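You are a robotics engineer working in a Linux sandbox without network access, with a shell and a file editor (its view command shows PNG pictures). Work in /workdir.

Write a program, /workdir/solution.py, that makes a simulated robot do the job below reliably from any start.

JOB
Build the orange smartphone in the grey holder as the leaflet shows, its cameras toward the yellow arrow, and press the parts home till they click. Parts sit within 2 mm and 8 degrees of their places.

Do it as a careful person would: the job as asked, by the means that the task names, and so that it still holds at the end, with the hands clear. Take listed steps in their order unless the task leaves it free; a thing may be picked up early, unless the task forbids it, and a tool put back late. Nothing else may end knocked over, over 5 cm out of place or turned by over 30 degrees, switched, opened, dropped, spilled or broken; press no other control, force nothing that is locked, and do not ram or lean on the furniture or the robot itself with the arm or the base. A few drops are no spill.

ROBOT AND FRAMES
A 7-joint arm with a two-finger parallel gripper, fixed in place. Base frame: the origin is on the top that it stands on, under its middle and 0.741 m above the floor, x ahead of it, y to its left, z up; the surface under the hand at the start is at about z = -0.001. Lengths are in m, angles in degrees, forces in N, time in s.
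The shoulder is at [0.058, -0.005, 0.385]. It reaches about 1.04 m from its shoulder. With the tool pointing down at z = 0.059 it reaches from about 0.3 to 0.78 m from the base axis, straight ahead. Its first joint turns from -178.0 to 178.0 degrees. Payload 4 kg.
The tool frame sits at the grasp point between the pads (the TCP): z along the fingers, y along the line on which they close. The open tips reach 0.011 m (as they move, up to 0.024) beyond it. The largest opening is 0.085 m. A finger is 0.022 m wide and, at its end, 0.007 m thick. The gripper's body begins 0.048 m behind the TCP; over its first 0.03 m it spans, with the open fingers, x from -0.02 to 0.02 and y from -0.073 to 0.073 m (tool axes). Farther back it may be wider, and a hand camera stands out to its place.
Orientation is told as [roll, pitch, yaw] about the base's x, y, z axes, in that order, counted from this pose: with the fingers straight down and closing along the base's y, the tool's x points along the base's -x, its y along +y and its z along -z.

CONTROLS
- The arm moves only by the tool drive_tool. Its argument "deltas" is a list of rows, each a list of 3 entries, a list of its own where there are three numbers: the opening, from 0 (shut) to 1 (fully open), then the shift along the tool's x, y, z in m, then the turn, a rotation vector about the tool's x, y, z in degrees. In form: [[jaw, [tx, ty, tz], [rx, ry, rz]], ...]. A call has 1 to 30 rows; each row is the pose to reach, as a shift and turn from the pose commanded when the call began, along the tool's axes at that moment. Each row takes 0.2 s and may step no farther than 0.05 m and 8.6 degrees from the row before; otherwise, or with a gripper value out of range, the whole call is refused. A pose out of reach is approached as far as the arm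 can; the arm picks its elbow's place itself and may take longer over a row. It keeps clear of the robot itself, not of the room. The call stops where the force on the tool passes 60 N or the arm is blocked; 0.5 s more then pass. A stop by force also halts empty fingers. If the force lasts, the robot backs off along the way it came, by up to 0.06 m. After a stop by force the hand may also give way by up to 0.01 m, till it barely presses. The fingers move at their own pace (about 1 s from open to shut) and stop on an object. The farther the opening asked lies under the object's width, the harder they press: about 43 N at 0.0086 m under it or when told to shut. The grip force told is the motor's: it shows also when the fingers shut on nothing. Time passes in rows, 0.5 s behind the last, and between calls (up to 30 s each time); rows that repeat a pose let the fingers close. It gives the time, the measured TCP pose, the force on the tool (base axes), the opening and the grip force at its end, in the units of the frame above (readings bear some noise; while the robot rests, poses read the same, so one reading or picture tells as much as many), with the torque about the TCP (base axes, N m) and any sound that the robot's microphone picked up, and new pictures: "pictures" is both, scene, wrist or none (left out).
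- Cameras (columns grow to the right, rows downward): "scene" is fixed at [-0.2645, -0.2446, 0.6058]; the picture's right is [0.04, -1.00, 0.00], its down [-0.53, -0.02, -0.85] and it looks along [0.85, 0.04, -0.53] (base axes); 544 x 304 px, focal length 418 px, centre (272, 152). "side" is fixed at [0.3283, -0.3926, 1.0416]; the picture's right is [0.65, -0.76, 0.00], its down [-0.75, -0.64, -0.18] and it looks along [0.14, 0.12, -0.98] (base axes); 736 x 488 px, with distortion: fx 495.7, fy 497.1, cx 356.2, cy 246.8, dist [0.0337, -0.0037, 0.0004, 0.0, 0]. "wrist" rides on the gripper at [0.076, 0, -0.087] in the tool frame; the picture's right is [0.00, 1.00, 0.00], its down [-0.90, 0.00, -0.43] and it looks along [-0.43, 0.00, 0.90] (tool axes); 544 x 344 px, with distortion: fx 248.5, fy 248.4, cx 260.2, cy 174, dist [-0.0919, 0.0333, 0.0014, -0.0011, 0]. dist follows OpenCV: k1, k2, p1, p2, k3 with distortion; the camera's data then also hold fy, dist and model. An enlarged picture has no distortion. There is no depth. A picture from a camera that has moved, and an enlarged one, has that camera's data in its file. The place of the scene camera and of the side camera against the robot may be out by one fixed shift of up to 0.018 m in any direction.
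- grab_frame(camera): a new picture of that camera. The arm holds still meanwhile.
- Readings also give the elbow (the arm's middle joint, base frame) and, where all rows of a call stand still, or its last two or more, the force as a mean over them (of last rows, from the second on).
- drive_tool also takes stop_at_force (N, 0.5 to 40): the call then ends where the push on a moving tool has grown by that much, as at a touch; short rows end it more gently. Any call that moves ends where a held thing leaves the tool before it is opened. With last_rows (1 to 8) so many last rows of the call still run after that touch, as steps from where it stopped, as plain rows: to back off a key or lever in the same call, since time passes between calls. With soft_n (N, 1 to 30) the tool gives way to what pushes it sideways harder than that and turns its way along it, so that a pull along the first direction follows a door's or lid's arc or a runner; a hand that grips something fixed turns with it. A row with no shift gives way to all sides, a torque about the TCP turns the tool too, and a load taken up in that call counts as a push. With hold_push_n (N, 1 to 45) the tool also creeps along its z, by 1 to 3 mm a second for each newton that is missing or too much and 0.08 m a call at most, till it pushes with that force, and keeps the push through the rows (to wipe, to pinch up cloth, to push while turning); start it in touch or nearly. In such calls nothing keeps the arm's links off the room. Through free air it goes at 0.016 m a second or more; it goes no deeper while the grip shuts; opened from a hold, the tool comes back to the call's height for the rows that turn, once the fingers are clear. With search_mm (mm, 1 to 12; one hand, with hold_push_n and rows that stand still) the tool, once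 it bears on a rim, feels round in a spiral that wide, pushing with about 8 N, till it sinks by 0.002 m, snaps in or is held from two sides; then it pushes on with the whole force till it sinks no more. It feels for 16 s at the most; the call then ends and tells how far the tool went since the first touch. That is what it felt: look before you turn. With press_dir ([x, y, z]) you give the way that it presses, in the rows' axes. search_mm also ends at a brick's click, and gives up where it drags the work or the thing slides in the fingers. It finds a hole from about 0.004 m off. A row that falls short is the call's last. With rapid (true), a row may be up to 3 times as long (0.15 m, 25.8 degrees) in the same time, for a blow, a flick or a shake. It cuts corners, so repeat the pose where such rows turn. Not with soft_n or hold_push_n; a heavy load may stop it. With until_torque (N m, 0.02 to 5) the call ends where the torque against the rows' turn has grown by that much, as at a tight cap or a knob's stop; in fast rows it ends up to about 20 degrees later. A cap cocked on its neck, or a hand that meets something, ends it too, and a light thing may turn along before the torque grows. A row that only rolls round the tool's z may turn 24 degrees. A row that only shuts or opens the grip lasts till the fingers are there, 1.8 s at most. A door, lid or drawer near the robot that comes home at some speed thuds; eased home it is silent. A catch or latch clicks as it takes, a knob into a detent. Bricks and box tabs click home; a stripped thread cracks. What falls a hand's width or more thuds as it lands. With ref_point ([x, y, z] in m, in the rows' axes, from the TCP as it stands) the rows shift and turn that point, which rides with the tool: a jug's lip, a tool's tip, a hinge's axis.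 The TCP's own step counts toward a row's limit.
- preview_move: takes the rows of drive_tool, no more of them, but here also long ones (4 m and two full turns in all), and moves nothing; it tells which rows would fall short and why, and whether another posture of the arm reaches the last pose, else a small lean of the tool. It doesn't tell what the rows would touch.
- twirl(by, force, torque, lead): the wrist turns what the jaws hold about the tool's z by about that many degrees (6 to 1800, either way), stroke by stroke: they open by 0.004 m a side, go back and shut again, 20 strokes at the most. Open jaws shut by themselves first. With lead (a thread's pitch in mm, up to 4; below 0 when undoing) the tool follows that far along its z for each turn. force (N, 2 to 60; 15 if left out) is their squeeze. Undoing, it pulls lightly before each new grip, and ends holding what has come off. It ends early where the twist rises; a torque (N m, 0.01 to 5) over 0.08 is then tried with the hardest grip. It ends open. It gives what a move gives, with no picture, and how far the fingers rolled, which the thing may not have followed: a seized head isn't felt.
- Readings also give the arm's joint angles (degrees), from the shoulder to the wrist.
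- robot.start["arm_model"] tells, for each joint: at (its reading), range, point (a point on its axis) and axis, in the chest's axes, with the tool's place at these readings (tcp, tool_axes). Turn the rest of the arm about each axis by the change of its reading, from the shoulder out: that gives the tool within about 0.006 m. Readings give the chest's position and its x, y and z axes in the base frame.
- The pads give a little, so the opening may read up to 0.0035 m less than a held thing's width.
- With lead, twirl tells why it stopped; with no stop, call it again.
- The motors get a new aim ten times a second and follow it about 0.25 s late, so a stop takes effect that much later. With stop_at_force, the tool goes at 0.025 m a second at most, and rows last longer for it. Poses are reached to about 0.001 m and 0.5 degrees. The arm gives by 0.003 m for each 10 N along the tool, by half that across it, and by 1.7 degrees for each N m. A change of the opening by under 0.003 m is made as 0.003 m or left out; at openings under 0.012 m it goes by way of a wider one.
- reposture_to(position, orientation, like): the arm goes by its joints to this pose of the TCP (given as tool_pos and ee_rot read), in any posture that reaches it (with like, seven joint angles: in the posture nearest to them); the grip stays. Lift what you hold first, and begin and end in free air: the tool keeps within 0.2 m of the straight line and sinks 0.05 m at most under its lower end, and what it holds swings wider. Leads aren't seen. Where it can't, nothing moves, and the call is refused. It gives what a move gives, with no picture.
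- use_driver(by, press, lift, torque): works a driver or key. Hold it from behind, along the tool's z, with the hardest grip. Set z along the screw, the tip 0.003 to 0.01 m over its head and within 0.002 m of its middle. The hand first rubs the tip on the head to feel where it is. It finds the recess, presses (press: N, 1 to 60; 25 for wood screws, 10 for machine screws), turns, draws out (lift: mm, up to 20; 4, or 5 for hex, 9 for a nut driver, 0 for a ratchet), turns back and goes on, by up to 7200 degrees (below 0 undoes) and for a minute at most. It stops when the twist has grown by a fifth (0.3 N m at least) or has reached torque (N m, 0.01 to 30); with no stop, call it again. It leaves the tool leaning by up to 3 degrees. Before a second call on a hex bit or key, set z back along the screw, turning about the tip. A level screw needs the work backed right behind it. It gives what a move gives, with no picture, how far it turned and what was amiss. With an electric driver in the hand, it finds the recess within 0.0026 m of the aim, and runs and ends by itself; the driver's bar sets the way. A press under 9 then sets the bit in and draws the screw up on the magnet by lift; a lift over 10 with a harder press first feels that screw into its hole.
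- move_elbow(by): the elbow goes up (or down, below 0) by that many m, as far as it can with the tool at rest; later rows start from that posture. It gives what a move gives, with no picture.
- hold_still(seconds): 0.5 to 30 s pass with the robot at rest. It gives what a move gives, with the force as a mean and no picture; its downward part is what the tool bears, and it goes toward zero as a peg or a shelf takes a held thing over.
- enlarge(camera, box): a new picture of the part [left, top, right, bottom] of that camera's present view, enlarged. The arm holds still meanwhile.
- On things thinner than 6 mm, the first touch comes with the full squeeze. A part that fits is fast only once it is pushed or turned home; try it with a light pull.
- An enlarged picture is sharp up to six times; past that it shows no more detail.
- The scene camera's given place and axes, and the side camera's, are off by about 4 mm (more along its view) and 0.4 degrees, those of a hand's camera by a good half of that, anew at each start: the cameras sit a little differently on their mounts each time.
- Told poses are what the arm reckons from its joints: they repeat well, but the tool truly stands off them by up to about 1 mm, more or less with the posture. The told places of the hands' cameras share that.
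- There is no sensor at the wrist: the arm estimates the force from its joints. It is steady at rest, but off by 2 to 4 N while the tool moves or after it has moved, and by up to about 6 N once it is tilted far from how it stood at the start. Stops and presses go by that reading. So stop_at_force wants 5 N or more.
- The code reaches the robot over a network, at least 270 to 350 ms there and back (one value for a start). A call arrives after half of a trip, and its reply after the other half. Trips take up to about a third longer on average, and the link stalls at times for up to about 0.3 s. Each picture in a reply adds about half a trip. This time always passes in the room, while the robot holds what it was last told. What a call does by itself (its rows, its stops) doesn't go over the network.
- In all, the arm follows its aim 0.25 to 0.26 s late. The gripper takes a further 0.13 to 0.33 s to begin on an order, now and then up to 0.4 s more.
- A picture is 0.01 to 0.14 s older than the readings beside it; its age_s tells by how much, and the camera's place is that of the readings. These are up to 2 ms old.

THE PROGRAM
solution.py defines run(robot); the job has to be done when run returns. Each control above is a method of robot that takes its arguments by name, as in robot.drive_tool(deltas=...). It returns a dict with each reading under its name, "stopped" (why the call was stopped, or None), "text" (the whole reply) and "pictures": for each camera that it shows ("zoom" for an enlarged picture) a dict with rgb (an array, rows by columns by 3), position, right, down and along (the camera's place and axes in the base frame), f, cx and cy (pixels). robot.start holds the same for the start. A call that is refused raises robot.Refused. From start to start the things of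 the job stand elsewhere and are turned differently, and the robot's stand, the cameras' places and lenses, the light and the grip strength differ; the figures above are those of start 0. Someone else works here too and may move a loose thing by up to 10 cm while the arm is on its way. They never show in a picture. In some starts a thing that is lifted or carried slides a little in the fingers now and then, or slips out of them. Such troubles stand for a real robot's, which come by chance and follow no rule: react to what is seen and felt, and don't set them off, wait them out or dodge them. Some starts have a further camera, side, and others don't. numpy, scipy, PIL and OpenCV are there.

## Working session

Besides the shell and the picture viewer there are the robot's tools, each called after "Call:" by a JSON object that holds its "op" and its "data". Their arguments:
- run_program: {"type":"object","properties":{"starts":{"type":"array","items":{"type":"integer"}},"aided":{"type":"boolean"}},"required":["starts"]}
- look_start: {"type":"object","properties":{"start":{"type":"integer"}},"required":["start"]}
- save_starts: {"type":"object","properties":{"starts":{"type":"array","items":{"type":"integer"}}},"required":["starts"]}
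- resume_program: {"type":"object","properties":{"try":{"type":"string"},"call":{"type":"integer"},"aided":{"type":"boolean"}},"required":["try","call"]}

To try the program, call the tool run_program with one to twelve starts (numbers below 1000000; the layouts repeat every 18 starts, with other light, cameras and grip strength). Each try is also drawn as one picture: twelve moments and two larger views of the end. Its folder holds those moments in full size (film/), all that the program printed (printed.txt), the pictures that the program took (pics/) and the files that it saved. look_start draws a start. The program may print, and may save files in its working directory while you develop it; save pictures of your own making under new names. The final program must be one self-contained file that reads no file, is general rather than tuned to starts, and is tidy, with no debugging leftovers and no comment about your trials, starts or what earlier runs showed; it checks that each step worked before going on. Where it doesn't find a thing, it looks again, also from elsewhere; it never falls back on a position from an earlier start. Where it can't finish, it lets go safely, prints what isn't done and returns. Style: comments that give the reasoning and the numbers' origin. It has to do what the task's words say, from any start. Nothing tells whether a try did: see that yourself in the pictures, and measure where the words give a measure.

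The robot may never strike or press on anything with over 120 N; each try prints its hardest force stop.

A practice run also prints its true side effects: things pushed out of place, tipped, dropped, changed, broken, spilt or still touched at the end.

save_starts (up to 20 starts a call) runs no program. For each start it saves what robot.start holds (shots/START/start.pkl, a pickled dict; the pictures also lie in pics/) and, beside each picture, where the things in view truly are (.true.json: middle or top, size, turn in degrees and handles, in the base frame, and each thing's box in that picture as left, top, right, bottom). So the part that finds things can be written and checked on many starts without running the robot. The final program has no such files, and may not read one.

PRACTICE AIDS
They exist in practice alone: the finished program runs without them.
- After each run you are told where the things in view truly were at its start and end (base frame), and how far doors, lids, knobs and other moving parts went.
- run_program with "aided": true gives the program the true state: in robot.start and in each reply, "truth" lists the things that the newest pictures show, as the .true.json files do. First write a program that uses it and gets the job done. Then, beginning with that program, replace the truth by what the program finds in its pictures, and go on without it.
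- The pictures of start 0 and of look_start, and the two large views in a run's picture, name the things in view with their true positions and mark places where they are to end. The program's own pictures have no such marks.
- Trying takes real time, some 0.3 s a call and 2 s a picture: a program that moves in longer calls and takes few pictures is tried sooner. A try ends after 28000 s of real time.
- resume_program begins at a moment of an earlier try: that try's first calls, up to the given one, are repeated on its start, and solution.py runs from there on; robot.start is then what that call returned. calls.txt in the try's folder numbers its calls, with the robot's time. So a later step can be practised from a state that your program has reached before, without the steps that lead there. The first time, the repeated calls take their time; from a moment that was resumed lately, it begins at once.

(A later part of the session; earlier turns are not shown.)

```bash
cd /workdir && cat src/6_job.py
```

```text
# ------------------------------------------------------------------- the job

PLAY = 2.5  # between a part and each open pad
BITE = 3.1  # with less of a part's side between them, the chamfered tips ride up over it
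LEANS = sorted([*range(-20, 20, 4), *range(20, 61, 5)], key=abs)  # the camera is on the high side above 0


class Grip:
    """A way to hold a part.

    The hand is turned by `yaw`, shifted along the pads and leant about the line on which they
    close. The tips' lowest corner is `foot` above the part's underside.
    """

    def __init__(self, width, yaw, shift, lean, foot, side=BITE):
        self.width, self.yaw, self.shift, self.lean, self.foot = width, yaw, shift, lean, foot
        slope, tip = np.sin(np.radians(abs(lean))), fingertip(width)
        # Leaning pads meet the part only near their low corner; that stretch is centred.
        middle = np.sign(lean) * max(PAD - (side - foot) / max(2 * slope, 1e-6), 0) * np.cos(np.radians(lean))
        self.T = level(yaw=yaw) @ pose((shift - middle, 0, foot + PAD * slope), (0, lean, 0)) @ DOWN @ level(z=-tip)
        # The fingers' outline as (distance from the pad, height above the tip), from gripping to open.
        play = PLAY * (width > 0)
        outline = [(0.5, 0.9), (1.4, 0), (2.6, 0), (3.8, 0)] + [
            (u + play, h) for u, h in ((3.8, 0), (5.4, 1.6), (7, 3.2), (10, 10), (17, 25))]
        self.points = carry(self.T, [(x, s * (width / 2 + u), tip - h) for u, h in outline for s in (1, -1)
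                                     for x in np.linspace(-PAD - 0.8, PAD + 0.8, 12)])


@dataclass
class Hold:
    """A part in the hand, and what is to become of it."""
    part: Model
    grip: Grip
    turn: np.ndarray = None  # its turn in its seat; None if it has to be laid aside first
    tip: float = 0.0  # how far it is to be tipped over as it is laid aside
    T: np.ndarray = None  # its pose in the tool's axes


class Job:
    def __init__(self, robot):
        self.arm = Arm(robot)
        self.bench = Bench(robot, self.arm)
        self.at = self.bench.at
        self.hold, self.built = None, []
        self.tried = []  # the hand's poses in grips that failed

    def seat(self, step):
        return self.at[step.base] @ step.seat

    def travel(self, goal):
        self.arm.travel(goal, self.bench.table + CARRY)

    def above(self, T):
        return raised(T, max(self.bench.table + CARRY - T[2, 3], 12))

    def reaches(self, T):
        return min(self.arm.leeway(T), self.arm.leeway(self.above(T))) > 4 and abs(self.arm.twist(T)) < 168

    def feel(self, T, doubt):
        """Touches down with the shut fingers on a surface within `doubt` of the tips' pose T; returns its height."""
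        arm = self.arm
        arm.jaw = 0
        goal = raised(T @ DOWN, fingertip(0) + doubt + 2)
        self.travel(goal) if apart(arm.T, goal) > 70 or tilt_of(inv(arm.T) @ goal) > 3 or abs(
            yaw_of(inv(arm.T) @ goal)) > 10 else arm.move(goal)
        if not arm.touch(2 * doubt + 8):
            raise Trouble("there is nothing under the fingers")
        return arm.T[2, 3] - fingertip(0)

    def prepare(self):
        """Finds the work, the true place of the hand's camera, and the holder's height."""
        arm, bench = self.arm, self.bench
        bench.find_holder()
        bench.survey({step.part: [step.part] for step in STEPS}, self.at[HOLDER][:3, 3], 0.85)
        if FRAME not in self.at:
            bench.search(FRAME)
        # The shut fingers stand out against the frame, and show where the camera sits on the hand.
        self.travel(arm.within_reach(arm.upright(*self.at[FRAME][:2, 3], bench.table + CARRY)))
        sides = np.array([[0, 0, 1, PAD], [1, 0, 0, 0], [0, 1, 0, 3.6], [0, 0, 0, 1.0]])
        view = arm.look(carry(arm.T @ sides, FINGERS.corners(8)))
        view.boxes = []
        sightings = spot(view, FINGERS, arm.T @ sides, 8, 0, (4, 4, 4, 0.01, 0.01, 0.01))
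        if not sightings:
            raise Trouble("the camera does not make out the fingers")
        arm.mount = pose(sides[:3, 3] - (inv(arm.T) @ sightings[0].T)[:3, 3]) @ arm.mount
        # The fingers are too small to tell the camera's distance well. The frame tells it, once it is touched.
        bench.examine(FRAME)
        height = self.feel(level(*carry(self.at[FRAME], (0, 0, FLOOR)), yaw_of(arm.T)), 4) - FLOOR
        arm.rise(12)
        bench.examine(FRAME)
        ray = sides[:3, 3] - arm.mount[:3, 3]
        arm.mount = pose(ray / ray[2] * (self.at[FRAME][2, 3] - height)) @ arm.mount
        bench.table = self.feel(arm.upright(*carry(self.at[HOLDER], (0, 0, BED))) @ DOWN, 12) - BED
        self.at[HOLDER][2, 3] = bench.table
        arm.move(arm.within_reach(raised(arm.T, 110) @ level(-30)))
        sightings = spot(arm.look(), HOLDER, self.at[HOLDER], 20, 10, FLAT)
        if not sightings or sightings[0].score < 0.4:
            raise Trouble("the holder is not where it seemed")
        self.at[HOLDER] = flattened(sightings[0].T)

    def grips(self, part, leans):
        """The ways to take a part as it lies, each with the first of `leans` that works, and their costs."""
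        arm, bench, T, shape = self.arm, self.bench, self.at[part], self.bench.shape(part)
        side = shape.faces[0].z + 0.3
        for yaw, share, deep in itertools.product((0, 90, 180, 270), (0, -0.5, 0.5, -1, 1), (True, False)):
            length, width = shape.size[::-1] if yaw % 180 else shape.size
            shift = share * max(length / 2 - shape.faces[0].r - PAD, PAD - length / 2, 5.5)
            foot = min(side - BITE, 0.3) if deep else side - BITE
            for lean in leans if width < OPEN - 10 and (deep or foot > 0.5) else ():
                grip = Grip(width, yaw, shift, lean, foot, side)
                hand = T @ grip.T
                if lean and (not deep or abs(shift) > length / 2 - 3) or not self.reaches(hand):
                    continue
                doubts = bench.doubts(hand)
                if doubts < 7 and bench.overlap(carry(hand, HULL), part) < -4:
                    failed = sum(apart(hand, P) < 3 and abs(yaw_of(inv(hand) @ P)) < 20 for P in self.tried)
                    yield grip, (0.3 * abs(share) + abs(shift) / 40 + abs(lean - leans[0]) / 8 + 0.3 * (not deep)
                                 + 0.4 * doubts + 3 * np.clip(bench.overlap(carry(T, grip.points), part), 0, 9)
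                                 + 2 * failed + min(abs(arm.twist(hand) - arm.twist(arm.T)), 90) / 200)
                    break

    def plan(self, step):
        """The best way to take a part, or None if it is out of reach as it lies."""
        part, bench, options = step.part, self.bench, []
        T, shape = self.at[part], bench.shape(part)
        for grip, cost in self.grips(part, LEANS):
            options.append((cost + 8, Hold(part, grip)))
            for k in range(part.folds or 4) if shape is part and abs(grip.lean) <= 12 else ():
                turn = level(yaw=360 * k / (part.folds or 4))
                there = raised(self.seat(step), max(step.proud, min(step.mouth, 1.4)) + 0.4) @ turn
                if self.reaches(there @ grip.T):
                    drop = max(bench.overlap(carry(there, grip.points), part), 0)
                    swing = abs(self.arm.twist(there @ grip.T) - self.arm.twist(T @ grip.T))
                    options.append((cost + 1.5 * drop + 0.4 * bench.doubts(there @ grip.T) + swing / 600,
                                    Hold(part, grip, turn)))
        # A part that is not face up is taken by a hand that leans one way, and let go leaning the other way.
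        for grip, cost in self.grips(part, (66, 60)) if shape is not part else ():
            if shape is part.overturned[0]:
                options.append((cost - grip.shift / 5, Hold(part, grip, tip=grip.lean + 44)))
            elif grip.yaw % 180:
                options.append((cost, Hold(part, grip, tip=90)))
        return min(options, key=lambda option: option[0])[1] if options else None

    def swing(self, part):
        """Draws the near end of a far part round, so that a leaning hand can take it by its sides."""
        arm, T = self.arm, flattened(self.at[part])
        if part.size[0] > part.size[1]:
            T = T @ level(yaw=90)
        width, length = sorted(part.size)
        across, along, _ = np.sign(carry(inv(T), arm.shoulder))
        start = carry(T, (-across * (width / 2 + 16), along * (length / 2 - 0.12 * length), 0))
        poses = (level(*start, arm.heading(level(*start) @ DOWN)) @ Grip(0, 0, 0, lean, 8, 8).T for lean in LEANS)
        goal = next((P for P in poses if self.reaches(P)), None)
        if goal is None:
            raise Trouble(f"the {part.name} is out of reach")
        arm.jaw = 0
        self.travel(self.above(goal))
        before = self.at[part]
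        self.bench.examine(part)
        if apart(before, self.at[part]) < 3:
            arm.move(goal)
            arm.touch(16)
            arm.rise(2.5)
            arm.drive(line(arm.T, level(*T[:2, 0] * across * (14 + 0.3 * length)) @ arm.T, 4))
            arm.move(self.above(arm.T))
            self.at[part] = self.at[part] @ pose(self.at[part][:3, :3].T @ T[:3, 0] * across * 0.12 * length)
            self.bench.examine(part)

    def pick(self, step):
        arm, bench, part = self.arm, self.bench, step.part
        if part not in self.at:
            bench.search(part)
        view = None
        for _ in range(8):
            hold = self.plan(step)
            if hold is None:
                self.swing(part)
                view = None
                continue
            grip = hold.grip
            arm.jaw = grip.width + 2 * PLAY
            if view and arm.is_at(self.above(self.at[part] @ grip.T), 16):
                break
            arm.jaw = min(grip.width + 30, OPEN)  # out of the camera's way
            self.travel(self.above(self.at[part] @ grip.T))
            view = bench.examine(part)
        else:
            raise Trouble(f"there is no way to take the {part.name}")
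        T, shape = self.at[part], bench.shape(part)
        lift = bench.overlap(carry(T, grip.points), part)
        arm.follow([P for ends in ((arm.T, raised(T @ grip.T, max(lift, 0) + shape.height + 8)),) for P in line(*ends)]
                   + [raised(T @ grip.T, max(lift, 0) + z) for z in (shape.height + 6, shape.height + 3, 4)])
        # The camera is vague about heights, so the open fingers feel for the ground beside the part.
        heights = [T[2, 3] + bench.overlap(carry(T, shape.corners(0.5)[::2]), part)]
        if lift < -STAND - 2:
            if not arm.touch(STAND + 14):
                raise Trouble(f"there is no ground beside the {part.name}")
            ground = carry(arm.T, [(x, y * (arm.opening / 2 + 2.6), fingertip(arm.opening))
                                   for x in (-PAD, PAD) for y in (-1, 1)])[:, 2]
            ground = min(ground.mean(), ground.min() + 0.2)
            heights = [ground, ground + STAND - 3.0 * (part is NARROW_BRACKET)]  # its legs hang over its stand
        height = min(heights, key=lambda z: abs(z - T[2, 3]))
        if tilt_of(T) < 0.5 and abs(height - T[2, 3]) < (2.5 if shape is part else 6):
            guess = level(*view.ground(view.pixels(T[:3, 3]), height), yaw_of(T))
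            T = self.at[part] = flattened(fit(shape, [view], guess, FLAT)[0])
        else:
            hold.turn = None  # how it would sit in the hand is too uncertain: it is laid flat first
        points = carry(T, grip.points)
        lift = ground - points[:, 2].min() + 0.1 if len(heights) > 1 else bench.overlap(points, part) + 0.2
        arm.settle(raised(T @ grip.T, max(lift, 0)), carry(inv(grip.T), shape.corners()), (0.45, 0.45, 0.25))
        hold.T, self.hold = inv(arm.T) @ T, hold
        arm.grip(grip.width + 1.5)
        arm.grip(grip.width - 3)
        if abs(arm.opening - grip.width + 0.2) > 1.3:
            self.tried.append(arm.T)
            raise Trouble(f"the fingers missed the {part.name}")
        del self.at[part]
        if height > heights[0]:
            bench.stands.append(shape.box(raised(T, ground + STAND - height - shape.height), -0.5))
        arm.drive([raised(arm.T, 2), raised(arm.T, 5)] + line(raised(arm.T, 5), self.above(arm.T), 10))

    def check_hold(self, view):
        """Measures how the part sits in the hand. The pads centre it, but it may slide along them."""
        arm, hold = self.arm, self.hold
        for sighting in spot(view, hold.part, arm.T @ hold.T, 5, 3, (2, 2, 0.01, 0.5, 0.5, 2)):
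            T = inv(arm.T) @ sighting.T
            if sighting.score > 0.45 and abs(T[1, 3]) < 1 and arm.opening > hold.grip.width - 2:
                hold.T = T
                return
        raise Trouble(f"the {hold.part.name} does not sit in the fingers")

    def let_go(self):
        arm, hold = self.arm, self.hold
        self.at[hold.part], self.hold = arm.T @ hold.T, None
        arm.grip(hold.grip.width + 2 * PLAY - 1)
        arm.rise(self.bench.shape(hold.part).height + 8)

    def lay_aside(self):
        """Lays the held part on bare table, where the hand can take it from any side."""
        arm, bench, hold = self.arm, self.bench, self.hold
        tipped = pose(turn=(0, -hold.tip, 0)) @ level(yaw=-hold.grip.yaw)
        lowest = carry(tipped, np.vstack([bench.shape(hold.part).corners(), hold.grip.points]))[:, 2].min()
        options = []
        for x, y, _ in bench.free_places(norm(hold.part.size) / 2 + (10 if hold.part.size.max() > 80 else 22)):
            upright = arm.upright(x, y, bench.table + 25)
            for twist in range(-135, 136, 45) if arm.leeway(upright) > 25 else ():
                T = level(x, y, bench.table - lowest, yaw_of(upright) + twist) @ tipped @ inv(hold.T)
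                if self.reaches(T):
                    options.append((apart(T, arm.T) + 2 * abs(arm.twist(T) - arm.twist(arm.T)), T))
        if not options:
            raise Trouble(f"there is no room to lay the {hold.part.name} down")
        options = sorted(options, key=lambda option: option[0])[:400]
        self.travel(raised(min(options, key=lambda option: option[0] + 80 * bench.doubts(option[1]))[1], 6))
        arm.touch(16)
        self.let_go()
        if hold.tip:
            self.at[hold.part] = level(*self.at[hold.part][:2, 3], bench.table)
            arm.jaw = 0
            self.travel(arm.upright(*self.at[hold.part][:2, 3], bench.table + CARRY, arm.twist(arm.T)) @ level(-20))
            bench.examine(hold.part)

    def locate(self, base, view):
        """Measures the thing that a part goes onto, and with it all that is built on it."""
        boxes = view.boxes
        view.boxes = boxes + [step.part.box(self.at[step.part], 0.6) for step in STEPS
                              if step.part in self.at and step.part is not base and step.base in (base, MAIN_BOARD)]
        T, share = fit(base, [view], self.at[base], (1, 1, 0.01, 0.05, 0.05, 1), 1.2)
        view.boxes = boxes
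        if share < 0.3 and base is not HOLDER:  # which is screwed down
            raise Trouble(f"the {base.name} is not where it was")
        self.at[base] = flattened(T)
        for step in self.built:
            if step.part not in (base, FRAME):
                self.at[step.part] = self.seat(step)

    def place(self, step):
        arm, hold, part = self.arm, self.hold, step.part

        def aim():
            there = raised(self.seat(step), step.mouth + 0.55) @ hold.turn
            fingers = carry(there @ inv(hold.T) @ inv(hold.grip.T), hold.grip.points)
            return raised(there, max(self.bench.overlap(fingers, part) + 0.35, 0))

        hidden = part is COVER  # it hides the frame, which is therefore measured from beside it
        self.travel(arm.within_reach(raised(aim(), 7) @ inv(hold.T) @ level(0, 75 * hidden, -20 * hidden)))
        if hidden:
            view = arm.look(carry(self.at[step.base], step.base.corners(3)))
            view.boxes.append(part.box(arm.T @ hold.T, 1))
            self.locate(step.base, view)
            arm.move(raised(aim(), 7) @ inv(hold.T))
        for k in range(10):
            view = arm.look(carry(aim(), part.corners(24)))
            self.check_hold(view)
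            if not hidden:
                view.boxes.append(part.box(arm.T @ hold.T, 1))
                self.locate(step.base, view)
            # The seats leave 0.3 mm all round, and the bevels a little more.
            miss = abs(carry(inv(aim()) @ arm.T @ hold.T, part.corners()) - part.corners()).max(0)
            if k and miss[:2].max() < 0.22 + 0.02 * k and miss[2] < 0.6 + 0.1 * k:
                break
            goal, corners, entry = aim() @ inv(hold.T), carry(hold.T, part.corners()), aim()[:3, :3] @ step.entry
            arm.jog(goal, corners, (0.13, 0.13, 0.35), entry)
            arm.settle(goal, corners, (0.3, 0.3, 0.35), entry)
        if step.mouth > 2:
            arm.touch(step.mouth + 5)
        self.let_go()

    def inspect(self, step, height):
        """Looks at a part from almost straight above; returns its pose against its seat."""
        arm, part = self.arm, step.part
        seat = self.seat(step)
        arm.jaw = 0
        arm.move(arm.within_reach(self.above(level(*seat[:3, 3], yaw_of(arm.T)) @ DOWN @ level(-45))))
        view = arm.look(carry(seat, part.corners(18)))
        sightings = spot(view, part, raised(seat, height), 10, 25, FLAT)
        if not sightings or sightings[0].score < 0.45:
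            self.bench.lose(part, seat)
            raise Trouble(f"the {part.name} is not at its seat")
        self.at[part] = sightings[0].T
        if part is not COVER:
            self.locate(step.base, view)
        return inv(self.seat(step)) @ self.at[part]

    def press(self, step):
        """Presses a part home with the shut fingers; returns whether it is home."""
        arm, part = self.arm, step.part
        seat = self.seat(step)
        top = FLOOR if part is FRAME else part.height
        grips = [Grip(0, yaw, shift, 0, top) for yaw in (0, 90, 180, 270) for shift in (0, -3.5, 3.5, -7, 7)]
        grip = min((g for g in grips if self.reaches(seat @ g.T)), key=lambda g: (
            5 * max(self.bench.overlap(carry(seat, g.points), part) + 0.5, 0) + abs(g.shift) / 20
            + abs(arm.twist(seat @ g.T) - arm.twist(arm.T)) / 200))
        goal, clicks = raised(seat @ grip.T @ DOWN, step.proud - fingertip(0)), arm.clicks
        proud = self.feel(goal, 3) - seat[2, 3] - top
        start = arm.T
        if part is FRAME and abs(proud) < 1:
            self.at[FRAME][2, 3] = seat[2, 3] + proud
        for _ in range(9):
            if arm.clicks > clicks or arm.force[2] > (44 if step.proud or proud > 0.6 else 12):
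                break
            # The joints give so that the tips drift sideways as they press; each step takes that back.
            drift = start[:2, 3] - arm.T[:2, 3] + arm.force[:2] / 8
            arm.drive([level(*drift, -3) @ arm.T], rest=1)
        arm.rise(arm.force[2] / 1.75 + 8)
        return arm.clicks > clicks or proud < 0.6

    def fit_part(self, step):
        self.pick(step)
        if self.hold.turn is None:
            self.lay_aside()
            return False
        self.place(step)
        miss = self.inspect(step, step.proud)
        if norm(miss[:2, 3]) > 1.0 + (step.part is FRAME) or not self.press(step):
            return False
        z = self.at[step.part][2, 3]
        miss = self.inspect(step, 0)
        if step.part is FRAME:
            self.at[FRAME][2, 3] = z
        return norm(miss[:2, 3]) < 1.2 + (step.part is FRAME)

    def recover(self):
        arm, hold = self.arm, self.hold
        if hold and hold.part in self.at:
            self.hold = None
            arm.grip(hold.grip.width + 2 * PLAY)
        elif hold and (arm.opening < arm.jaw + 1.2 or "left the tool" in str(arm.stopped)):
            self.hold = None
            self.bench.lose(hold.part, arm.T @ hold.T)
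        arm.move(arm.within_reach(self.above(arm.T)))
        if self.hold:
            self.lay_aside()

    def build(self):
        for step in [s for s in STEPS if s not in self.built]:
            for _ in range(14):
                try:
                    if self.fit_part(step):
                        self.built.append(step)
                        break
                except Trouble as trouble:
                    print(f"{trouble}; trying again")
                    self.recover()
            else:
                raise Trouble(f"the {step.part.name} does not go in")


def run(robot):
    job = Job(robot)
    job.prepare()
    job.build()
    job.arm.move(job.arm.within_reach(raised(job.arm.T, 120)))
```

```bash
cd /workdir && cat dev/wrap.py dev/x11.py dev/x12.py dev/s.py dev/l.sh dev/v.sh dev/load.py dev/sub.py; cat dev/cfg.json; ls runs | tail -30; df -h /workdir | tail -1
```

```text
# ---- DEV WRAPPER
import pickle, sys, time, traceback, os
np.set_printoptions(precision=2, suppress=True, linewidth=200)
_log = open('log.txt', 'w', buffering=1); _N = [0]; TRUTH = {}
def show(T): return str(np.r_[T[:3, 3], yaw_of(T), tilt_of(T)].round(2).tolist())
def dbg(*a): print('   #', *a, file=_log)
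class _Robot:
    def __init__(s, r):
        s._r = r; s.start = r.start; s.Refused = r.Refused
        for t in r.start.get('truth') or []: TRUTH[t['name']] = t
    def __getattr__(s, n):
        def call(**k):
            _N[0] += 1
            who = '<'.join(f.name for f in traceback.extract_stack()[::-1][1:6] if f.name != 'command')
            try: r = getattr(s._r, n)(**k)
            except s.Refused as e: print(_N[0], n, who, 'REFUSED', e, file=_log); raise
            for t in r.get('truth') or []: TRUTH[t['name']] = t
            o = {a: b for a, b in k.items() if a not in ('deltas', 'camera', 'position', 'orientation', 'like')}
            if 'tool_pos' in r:
                extra = {a: b for a, b in r.items() if a not in s.start and a not in ('truth', 'pictures') and 'mean' not in a and 'joints allow' not in a and 'stopped' not in a}
                odd = [l for l in r['text'].split('\n') if l.split(':')[0] not in r and not l.startswith('stopped')]
                if odd: extra['TEXT'] = odd
                print(_N[0], who, len(k.get('deltas', [])), o or '', 't', r['time'], (np.array(r['tool_pos']) * 1000).round(1).tolist(), r['ee_rot'], 'F', r['contact_force'], 'o', round(r['opening'] * 1000, 1), r['gripper_force'],
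                      np.round(r['joint angles']).astype(int).tolist() if 'travel' in who else '', (r['stopped'] or '')[11:50], extra or '', file=_log)
            else: print(_N[0], who, o, file=_log)
            return r
        return call
os.makedirs('v', exist_ok=True)
_look = Arm.look
def _look2(s, *a, **k):
    v = _look(s, *a, **k); v.n = _N[0]; v.tool = s.T
    d = dict(v.__dict__); d['rgb'] = np.clip(v.rgb + .5, 0, 255).astype(np.uint8); pickle.dump(d, open(f'v/{v.n}.pkl', 'wb'))
    return v
Arm.look = _look2
def draw(v, model, T):
    if not hasattr(v, 'im'): v.im = np.ascontiguousarray(np.clip(v.rgb[..., ::-1], 0, 255).astype(np.uint8))
    P = carry(T, edges_of(model, T, v.T[:3, 3])[0])
    for p in v.pixels(P)[v.shows(P)]: cv2.circle(v.im, tuple(int(round(x * 16)) for x in p), 10, (0, 255, 255), -1, cv2.LINE_AA, 4)
    cv2.putText(v.im, str(getattr(v, 'n', 0)), (4, 18), 0, .6, (255, 0, 255), 2); cv2.imwrite(f'v/{getattr(v, "n", 0)}.jpg', v.im)
_fit = fit
def fit(model, views, T, *a, **k):
    R, share = _fit(model, views, T, *a, **k)
    who = traceback.extract_stack()[-2].name
    if who != 'spot':
        dbg('fit', who, model.name, [getattr(v, 'n', 0) for v in views], show(R), 'd', (inv(T) @ R)[:3, 3], turn_of(inv(T) @ R), 'share %.2f' % share)
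        for v in views: draw(v, model, R)
    return R, share
_spot = spot
def spot(view, model, *a, **k):
    t = time.process_time(); S = _spot(view, model, *a, **k)
    if S and S[0].score > .25 and not any(f.name in ("survey", "find_holder") for f in traceback.extract_stack()): dbg('spot', model.name, getattr(view, 'n', 0), [(round(float(s.score), 2), show(s.T)) for s in S[:2]], '%.1fs' % (time.process_time() - t)); draw(view, model, S[0].T)
    return S
def _wrap(cls, name, after):
    f = getattr(cls, name)
    def g(s, *a, **k):
        r = f(s, *a, **k); after(s, r, *a); return r
    setattr(cls, name, g)
_wrap(Job, 'plan', lambda s, h, step: dbg('RES plan', step.part.name, ([step.part] + step.part.overturned).index(s.bench.shape(step.part)), show(s.at[step.part]), h and ('w', h.grip.width, 'yaw', round(yaw_of(h.grip.T)), 'shift', h.grip.shift, 'lean', h.grip.lean, 'foot %.1f' % h.grip.foot, 'turn', (f'tip{h.tip}' if h.tip else None) if h.turn is None else round(yaw_of(h.turn)), 'doubts', int(s.bench.doubts(s.at[step.part] @ h.grip.T)))))
_wrap(Job, 'inspect', lambda s, m, step, h: dbg('RES inspect', _N[0], step.part.name, show(m)))
_wrap(Job, 'feel', lambda s, z, T, d: dbg('RES feel', _N[0], 'z %.2f off %.2f' % (z, z - T[2, 3])))
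_wrap(Job, 'check_hold', lambda s, r, v: dbg('RES hold', v.n, (s.hold.grip.T @ s.hold.T)[:3, 3], turn_of(s.hold.grip.T @ s.hold.T), 'o %.1f' % s.arm.opening))
_wrap(Bench, 'survey', lambda s, r, *a: dbg('RES survey', _N[0], 'missing', [x.part.name for x in STEPS if x.part not in s.at], 'cpu %.0f' % time.process_time()))
MODELS = {m.name: m for m in [HOLDER] + [x.part for x in STEPS]}
_fp = Job.fit_part
def _fp2(s, step):
    os.makedirs('state', exist_ok=True)
    pickle.dump(dict(at={m.name: T for m, T in s.at.items()}, built=[STEPS.index(x) for x in s.built], table=s.bench.table, mount=s.arm.mount, jaw=s.arm.jaw, stands=s.bench.stands, n=_N[0],
                     start=_START[0], over=[({k: x for k, x in v.__dict__.items() if k not in ('rgb', 'im')}, a, b) for v, a, b in s.bench.overviews]), open(f'state/{_N[0]}.pkl', 'wb'))
    dbg('RES ======', step.part.name, 'call', _N[0], 'real %.0f' % (time.time() - _T0))
    if os.path.exists('/workdir/STOP') or step.part.name == CFG.get('stop'): raise SystemExit('stop')
    _TRIES[step] = _TRIES.get(step, 0) + 1
    if _TRIES[step] > CFG.get('tries', 99): raise SystemExit('tries')
    return _fp(s, step)
_TRIES = {}
Job.fit_part = _fp2
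_START = [None]; _T0 = time.time()
import json
CFG = json.load(open('/workdir/dev/cfg.json'))
_prep = Job.prepare
def _prep2(s):
    if not _STATE: return _prep(s)
    d = _STATE[0]; s.arm.read(_STATE[1]); s.arm.mount, s.arm.jaw, s.bench.table = d['mount'], d['jaw'], d['table']; s.bench.stands = d.get('stands', [])
    s.at.update({MODELS[k]: T for k, T in d['at'].items()}); s.built = [STEPS[k] for k in d['built']]
    for vd, a, b in d['over']:
        v = View.__new__(View); v.__dict__ = vd; s.bench.overviews.append((v, a, b))
Job.prepare = _prep2
_STATE = []
_run0 = run
def _run(robot):
    if 'arm_model' not in robot.start:
        d = pickle.load(open(CFG['state'], 'rb')); _STATE[:] = d, robot.start; robot.start = d['start']; _N[0] = d['n']
    _START[0] = robot.start
    if CFG.get('only'): STEPS[:] = [x for x in STEPS if any(k in x.part.name for k in CFG['only'])]
    _run0(robot)
def run(robot):
    t = time.time()
    global print
    _print = print
    def print(*a, **k):
        _print(*a, **k)
        if 'file' not in k: _print('>>>', *a, file=_log)
    try: _run(_Robot(robot))
    except BaseException: print(traceback.format_exc()[-100:]); dbg(traceback.format_exc())
    print('calls', _N[0], 'real %.0f cpu %.0f' % (time.time() - t, time.process_time()))
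import builtins; print = builtins.print

def run(robot):
    job = Job(robot); arm = job.arm
    job.prepare(); job.fit_part(STEPS[0]); job.built.append(STEPS[0])
    rng = np.random.default_rng(int(abs(job.at[HOLDER][0, 3])))
    for step in STEPS[1:]:
        seat0 = step.seat; a = rng.uniform(0, 6.28); r = rng.uniform(.8, 3)
        off = level(r * np.cos(a), r * np.sin(a), 0, rng.uniform(-12, 12))
        if step.part is FRONT_CAMERA: off[0, 3] *= .3
        job.pick(step); step.seat = seat0 @ off; job.place(step); step.seat = seat0
        dbg('RES ======', step.part.name, 'call', _N[0])
        for k in range(4):
            miss = job.inspect(step, 1.0)
            if norm(miss[:2, 3]) < .5 and (abs(yaw_of(miss)) < 3 or not step.part.folds): break
            T = flattened(job.at[step.part]); part = step.part
            grips = [Grip(0, yaw, shift, 0, part.height) for yaw in (0, 90, 180, 270) for shift in (0, -3.5, 3.5, -7, 7)]
            grip = min((g for g in grips if job.reaches(T @ g.T)), key=lambda g: (5 * max(job.bench.overlap(carry(T, g.points), part) + 1.5, 0) + abs(g.shift) / 20 + abs(arm.twist(T @ g.T) - arm.twist(arm.T)) / 200))
            job.feel(raised(T @ grip.T @ DOWN, -fingertip(0)), 3)
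            S = job.seat(step); S[2, 3] = T[2, 3]
            if not part.folds: S[:3, :3] = T[:3, :3]
            A = raised(arm.T, -1.5); B = S @ inv(T) @ A
            path = [A, A] + line(A, B, .7, 2) + [B, B] + [level(.9 * np.cos(t), .9 * np.sin(t)) @ B for t in np.linspace(0, 2 * np.pi, 7) for _ in (0, 1)] * (k > 0) + [B]
            arm.drive(path[:27]); arm.rise(10)
        job.press(step); job.inspect(step, 0); job.built.append(step)
    print('\n' * 30)

def run(robot):
    global BITE
    job = Job(robot); arm = job.arm
    job.prepare()
    modes = [(3.1, 9), (4.0, 9), (4.0, 3)]
    for k, step in enumerate(STEPS[::-1]):
        for j in range(3):
            BITE, squeeze = modes[j]; n = -1
            try:
                job.pick(step); top = arm.T; n = 0
                arm.grip(job.hold.grip.width - squeeze)
                for n in range(5):
                    arm.drive([level(*d) @ top for d in [(0, 0, 4), (2, 2, 4), (0, 0, 4), (0, 0, 0), (0, 0, 0), (30, 0, 0), (60, 0, 0), (30, 0, 0), (0, 0, 0)] * 3])
                h0 = job.hold.T
                job.check_hold(arm.look(carry(arm.T @ job.hold.T, step.part.corners(10))))
                dbg('TEST', step.part.name, BITE, squeeze, 'ok', (job.hold.T - h0)[:2, 3])
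                back = raised(top, job.bench.table + MAT + STAND + 4 - (top @ job.hold.T)[2, 3])
                arm.move(back); arm.touch(10); job.let_go()
            except Trouble as t:
                dbg('TEST', step.part.name, BITE, squeeze, 'FAIL', n, str(t)[:60]); job.hold = None; job.at.pop(step.part, None)
                arm.grip(60); arm.move(job.above(arm.T)); break
    print('\n' * 30)
#!/usr/bin/env python3
# summary of runs: s.py 022 [-q]
import sys,glob,re
for r in sorted(glob.glob(f'/workdir/runs/{sys.argv[1]}*')):
    out=[r.split('/')[-1]]; lastF=0
    for l in open(r+'/log.txt'):
        l=re.sub(r'np.float64\(([^)]*)\)',r'\1',l.strip())
        if m:=re.match(r'# RES ====== (.*) call (\d+)',l): out.append(f'{m[2]} {m[1][:9]}:')
        elif m:=re.match(r"# RES plan .*'yaw', (\S+), 'shift', (\S+), 'lean', (\S+), 'foot (\S+)', 'turn', (\S+), 'doubts', (\d+)",l):
            out[-1]=re.sub(r' \(y[^)]*\)$','',out[-1])+f' (y{m[1]}'+(f' s{float(m[2]):.0f}' if float(m[2]) else '')+(f' L{m[3]}' if m[3]!='0' else '')+(' aside' if m[5]=='None' else ' aside'+m[5] if 'tip' in m[5] else '')+(f' d{m[6]}' if m[6]!='0' else '')+')'
        elif m:=re.match(r'# RES inspect .*\[(.*)\]',l): v=eval(m[1]); out[-1]+=f' [{v[0]:.1f} {v[1]:.1f} {v[3]:.0f}]'.replace('0.','.')
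        elif m:=re.match(r'# RES feel .* off (\S+)',l): out[-1]+=f' z{float(m[1]):.1f}'
        elif m:=re.match(r'# RES survey (\d+) missing (.*) cpu',l): out[-1]+=f' SURVEY@{m[1]}{m[2]}'
        elif l.startswith('>>>'): out[-1]+=' !'+l[4:70].replace('; trying again','').replace('the ','')
        elif m:=re.search(r"^\d+ drive<(\w+).*F \[\S+ \S+ (\S+)\].*'heard': '([^']*)'",l): out[-1]+=f' {m[3]}@{float(m[2]):.0f}'+('' if m[1]=='press' else '/'+m[1])
    if '-q' in sys.argv: out=[o for k,o in enumerate(out) if k==0 or '!' in o or 'aside' in o or (k+1<len(out) and out[k+1].split(':')[0].split(' ',1)[1]==o.split(':')[0].split(' ',1)[1])]
    print('\n'.join(out))
#!/bin/bash
# l.sh [run] [from to] : log of the run, compact
r=$(ls -d /workdir/runs/${1}* | tail -1); sed -e 's/<run//g' -e 's/<<module>//' -e 's/, / /g' -e 's/  */ /g' -e 's/^\([0-9]*\) drive</\1 /' -e 's/np.float64(\([^)]*\))/\1/g' -e 's/<fit_part//; s/<_fp2//; s/<build//; s/<_look2//; s/<g / /; s/: the force on the tool changed b//' -e "s/'//g" $r/log.txt | awk -v a=${2:-0} -v b=${3:-99999} '/^[0-9]+ /{n=$1} n+0>=a && n+0<=b' | cut -c1-190
#!/bin/bash
# v.sh run cols scale n...
rm -f /tmp/m.png; r=$(ls -d /workdir/runs/${1}* | tail -1); c=$2; s=$3; shift 3
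python3 - "$r" $c $s "$@" <<'P'
import sys,os,pickle,cv2,numpy as np
sys.path.insert(0,'/workdir/dev'); from mont import mont
r=sys.argv[1]; ims=[]
for n in sys.argv[4:]:
    f=f'{r}/v/{n}.jpg'
    if os.path.exists(f): ims.append(cv2.imread(f))
    else:
        im=np.ascontiguousarray(pickle.load(open(f'{r}/v/{n.strip("r")}.pkl','rb'))['rgb'][...,::-1]); cv2.putText(im,n,(4,18),0,.6,(255,0,255),2); ims.append(im)
mont(ims,int(sys.argv[2]),'/tmp/m.png',float(sys.argv[3]))
P
import glob,sys,types,pickle,json,time
sys.path.insert(0,'/workdir/dev')
from mont import mont
open('/tmp/S.py','w').write(''.join(open(f).read() for f in sorted(glob.glob('/workdir/src/*.py'))))
sys.path.insert(0,'/tmp')
from S import *
np.set_printoptions(precision=2,suppress=True,linewidth=200)
def show(T): return np.r_[T[:3,3],yaw_of(T),tilt_of(T)].round(1)
def truth(i):
    T={}
    for f in glob.glob(f'/workdir/shots/{i}/pics/*.true.json'):
        for t in json.load(open(f))['things']: T[t['name']]=t
    return T
def view(run,n):
    d=pickle.load(open(sorted(glob.glob(f'/workdir/runs/{run}*'))[-1]+f'/v/{n}.pkl','rb')); v=View.__new__(View); v.__dict__=d; v.rgb=v.rgb.astype(np.float32); return v
def overlay(v,items,scale=2):
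    im=cv2.resize(np.ascontiguousarray(v.rgb[...,::-1].astype(np.uint8)),None,fx=scale,fy=scale,interpolation=cv2.INTER_CUBIC)
    for model,T in items:
        P=carry(T,edges_of(model,T,v.T[:3,3])[0])
        for p in v.pixels(P)[v.shows(P)]: cv2.circle(im,tuple(int(round(((x+.5)*scale-.5)*16)) for x in p),14,(0,255,255),-1,cv2.LINE_AA,4)
    return im
def sub(f,*pairs):
    f='/workdir/'+f; s=open(f).read()
    for a,b in zip(pairs[::2],pairs[1::2]):
        if isinstance(a,tuple): i=s.index(a[0]); j=s.index(a[1],i) if a[1] else len(s); s=s[:i]+b+s[j:]
        else: assert s.count(a)==1,(f,a,s.count(a)); s=s.replace(a,b)
    open(f,'w').write(s)
{"tries":4,"only":["frame","earp","batt","motor","memory","sim","main","charg","large","loud"]}
011_start7
012_start7
013_start7
014_start7
015_start7
016_start7
017_start7
018_start7
019_start7
020_start7
021_start3
021_start7
022_start13
022_start3
022_start7
023_start13
023_start3
023_start7
024_start13
024_start3
024_start5
024_start7
025_start3
026_start13
026_start7
027_start13
027_start3
027_start7
028_start3
028_start7
/dev/vda        252G  4.1G   78G   5% /
```

View /workdir/start0/pics/000_side.png

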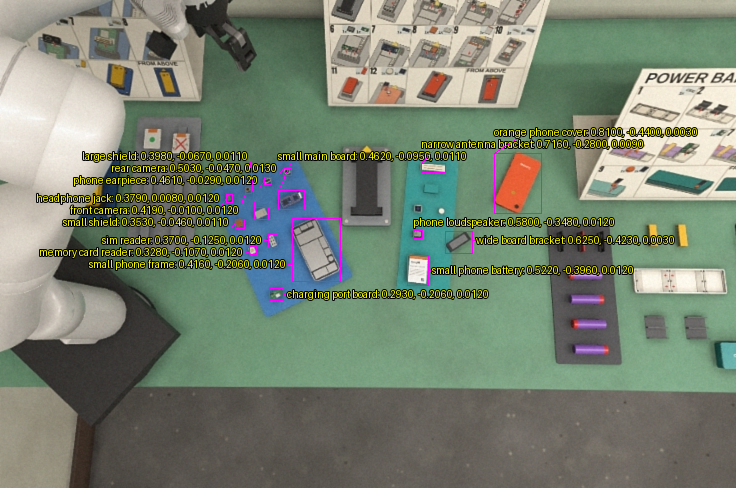

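```bash
cd /workdir && python3 dev/s.py 024_start13; ls runs/024_start13 runs/024_start13/film; ls *.png
```

```text
024_start13 SURVEY@44[] z0.8 z-4.8
56 frame: (y-90) [-.3 .2 0] z-0.0 [-.4 .2 0]
100 headphone: (y-90 d3) [.2 -.1 2] z-0.2 [.3 -.1 0]
131 earpiece: (y-90) [.1 -.1 -0] z-0.2 [.1 -.2 -0]
163 front cam: (y-90 s6) [.5 -.2 -1] snap@1/touch z-1.2 [.2 .2 -1]
191 rear came: (y180) [-.1 .1 -1] z-0.1 snap@14 [-.3 .2 -0]
223 vibration: (y-90) [.1 -.2 0] z-0.1 [.1 -.4 0]
254 memory ca: (y-90) [-.1 .4 -0] z-0.3 [-.2 .3 -0]
304 sim reade: (y-90) [.2 -.0 0] z-0.3 [.2 -.1 0]
347 loudspeak: (y-90) [-.1 -.3 -0] z-0.4 [-.2 -.5 -0]
376 charging : (y0) [-.3 -.4 0] z-0.2 snap@21 [-.2 -.2 0]
406 main boar: (y90) [-.1 .0 -0] z0.0 snap@37 [.2 .2 -0]
439 large shi: (y90) [.2 .2 -0] z0.4 snap@14 [-.1 .0 -0]
467 small shi: (y0 s6 d1) [.1 .2 -1] z0.0 snap@5 [-.0 .0 -0]
499 battery: (y-90 s-8 L-12) [-.3 -.2 -0] z0.0 snap@15 [-.1 .0 -0]
533 wide brac: (y180) [.4 .2 1] z0.1 snap@27 [-.0 .1 1]
560 narrow br: (y0 s8 d2) [-.4 -.1 -1] z0.1 snap@21 [-.2 .2 -1]
594 orange co: (y90) !fingers missed orange cover
605 orange co: (y-90) !orange cover is not where it was
608 orange co: SURVEY@611[] (y-90) [-.3 -.5 -0] z-0.2 snap@15 [.1 -.0 -0]
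656 fingerpri: (y180) [.5 -.3 0] z0.5 snap@13 [.4 -.0 0]
682 camera gl: (y180) [-.4 -.3 -0] z0.6 snap@13 [-.2 -.0 -0] !calls 716 real 1280 cpu 71
runs/024_start13:
calls.txt
film
film.png
log.txt
pics
printed.txt
solution.py
state
v

runs/024_start13/film:
00_0s.png
01_35s.png
02_102s.png
03_150s.png
04_214s.png
05_338s.png
06_471s.png
07_720s.png
08_848s.png
09_992s.png
10_1223s.png
11_1420s.png
leaflet.png
```

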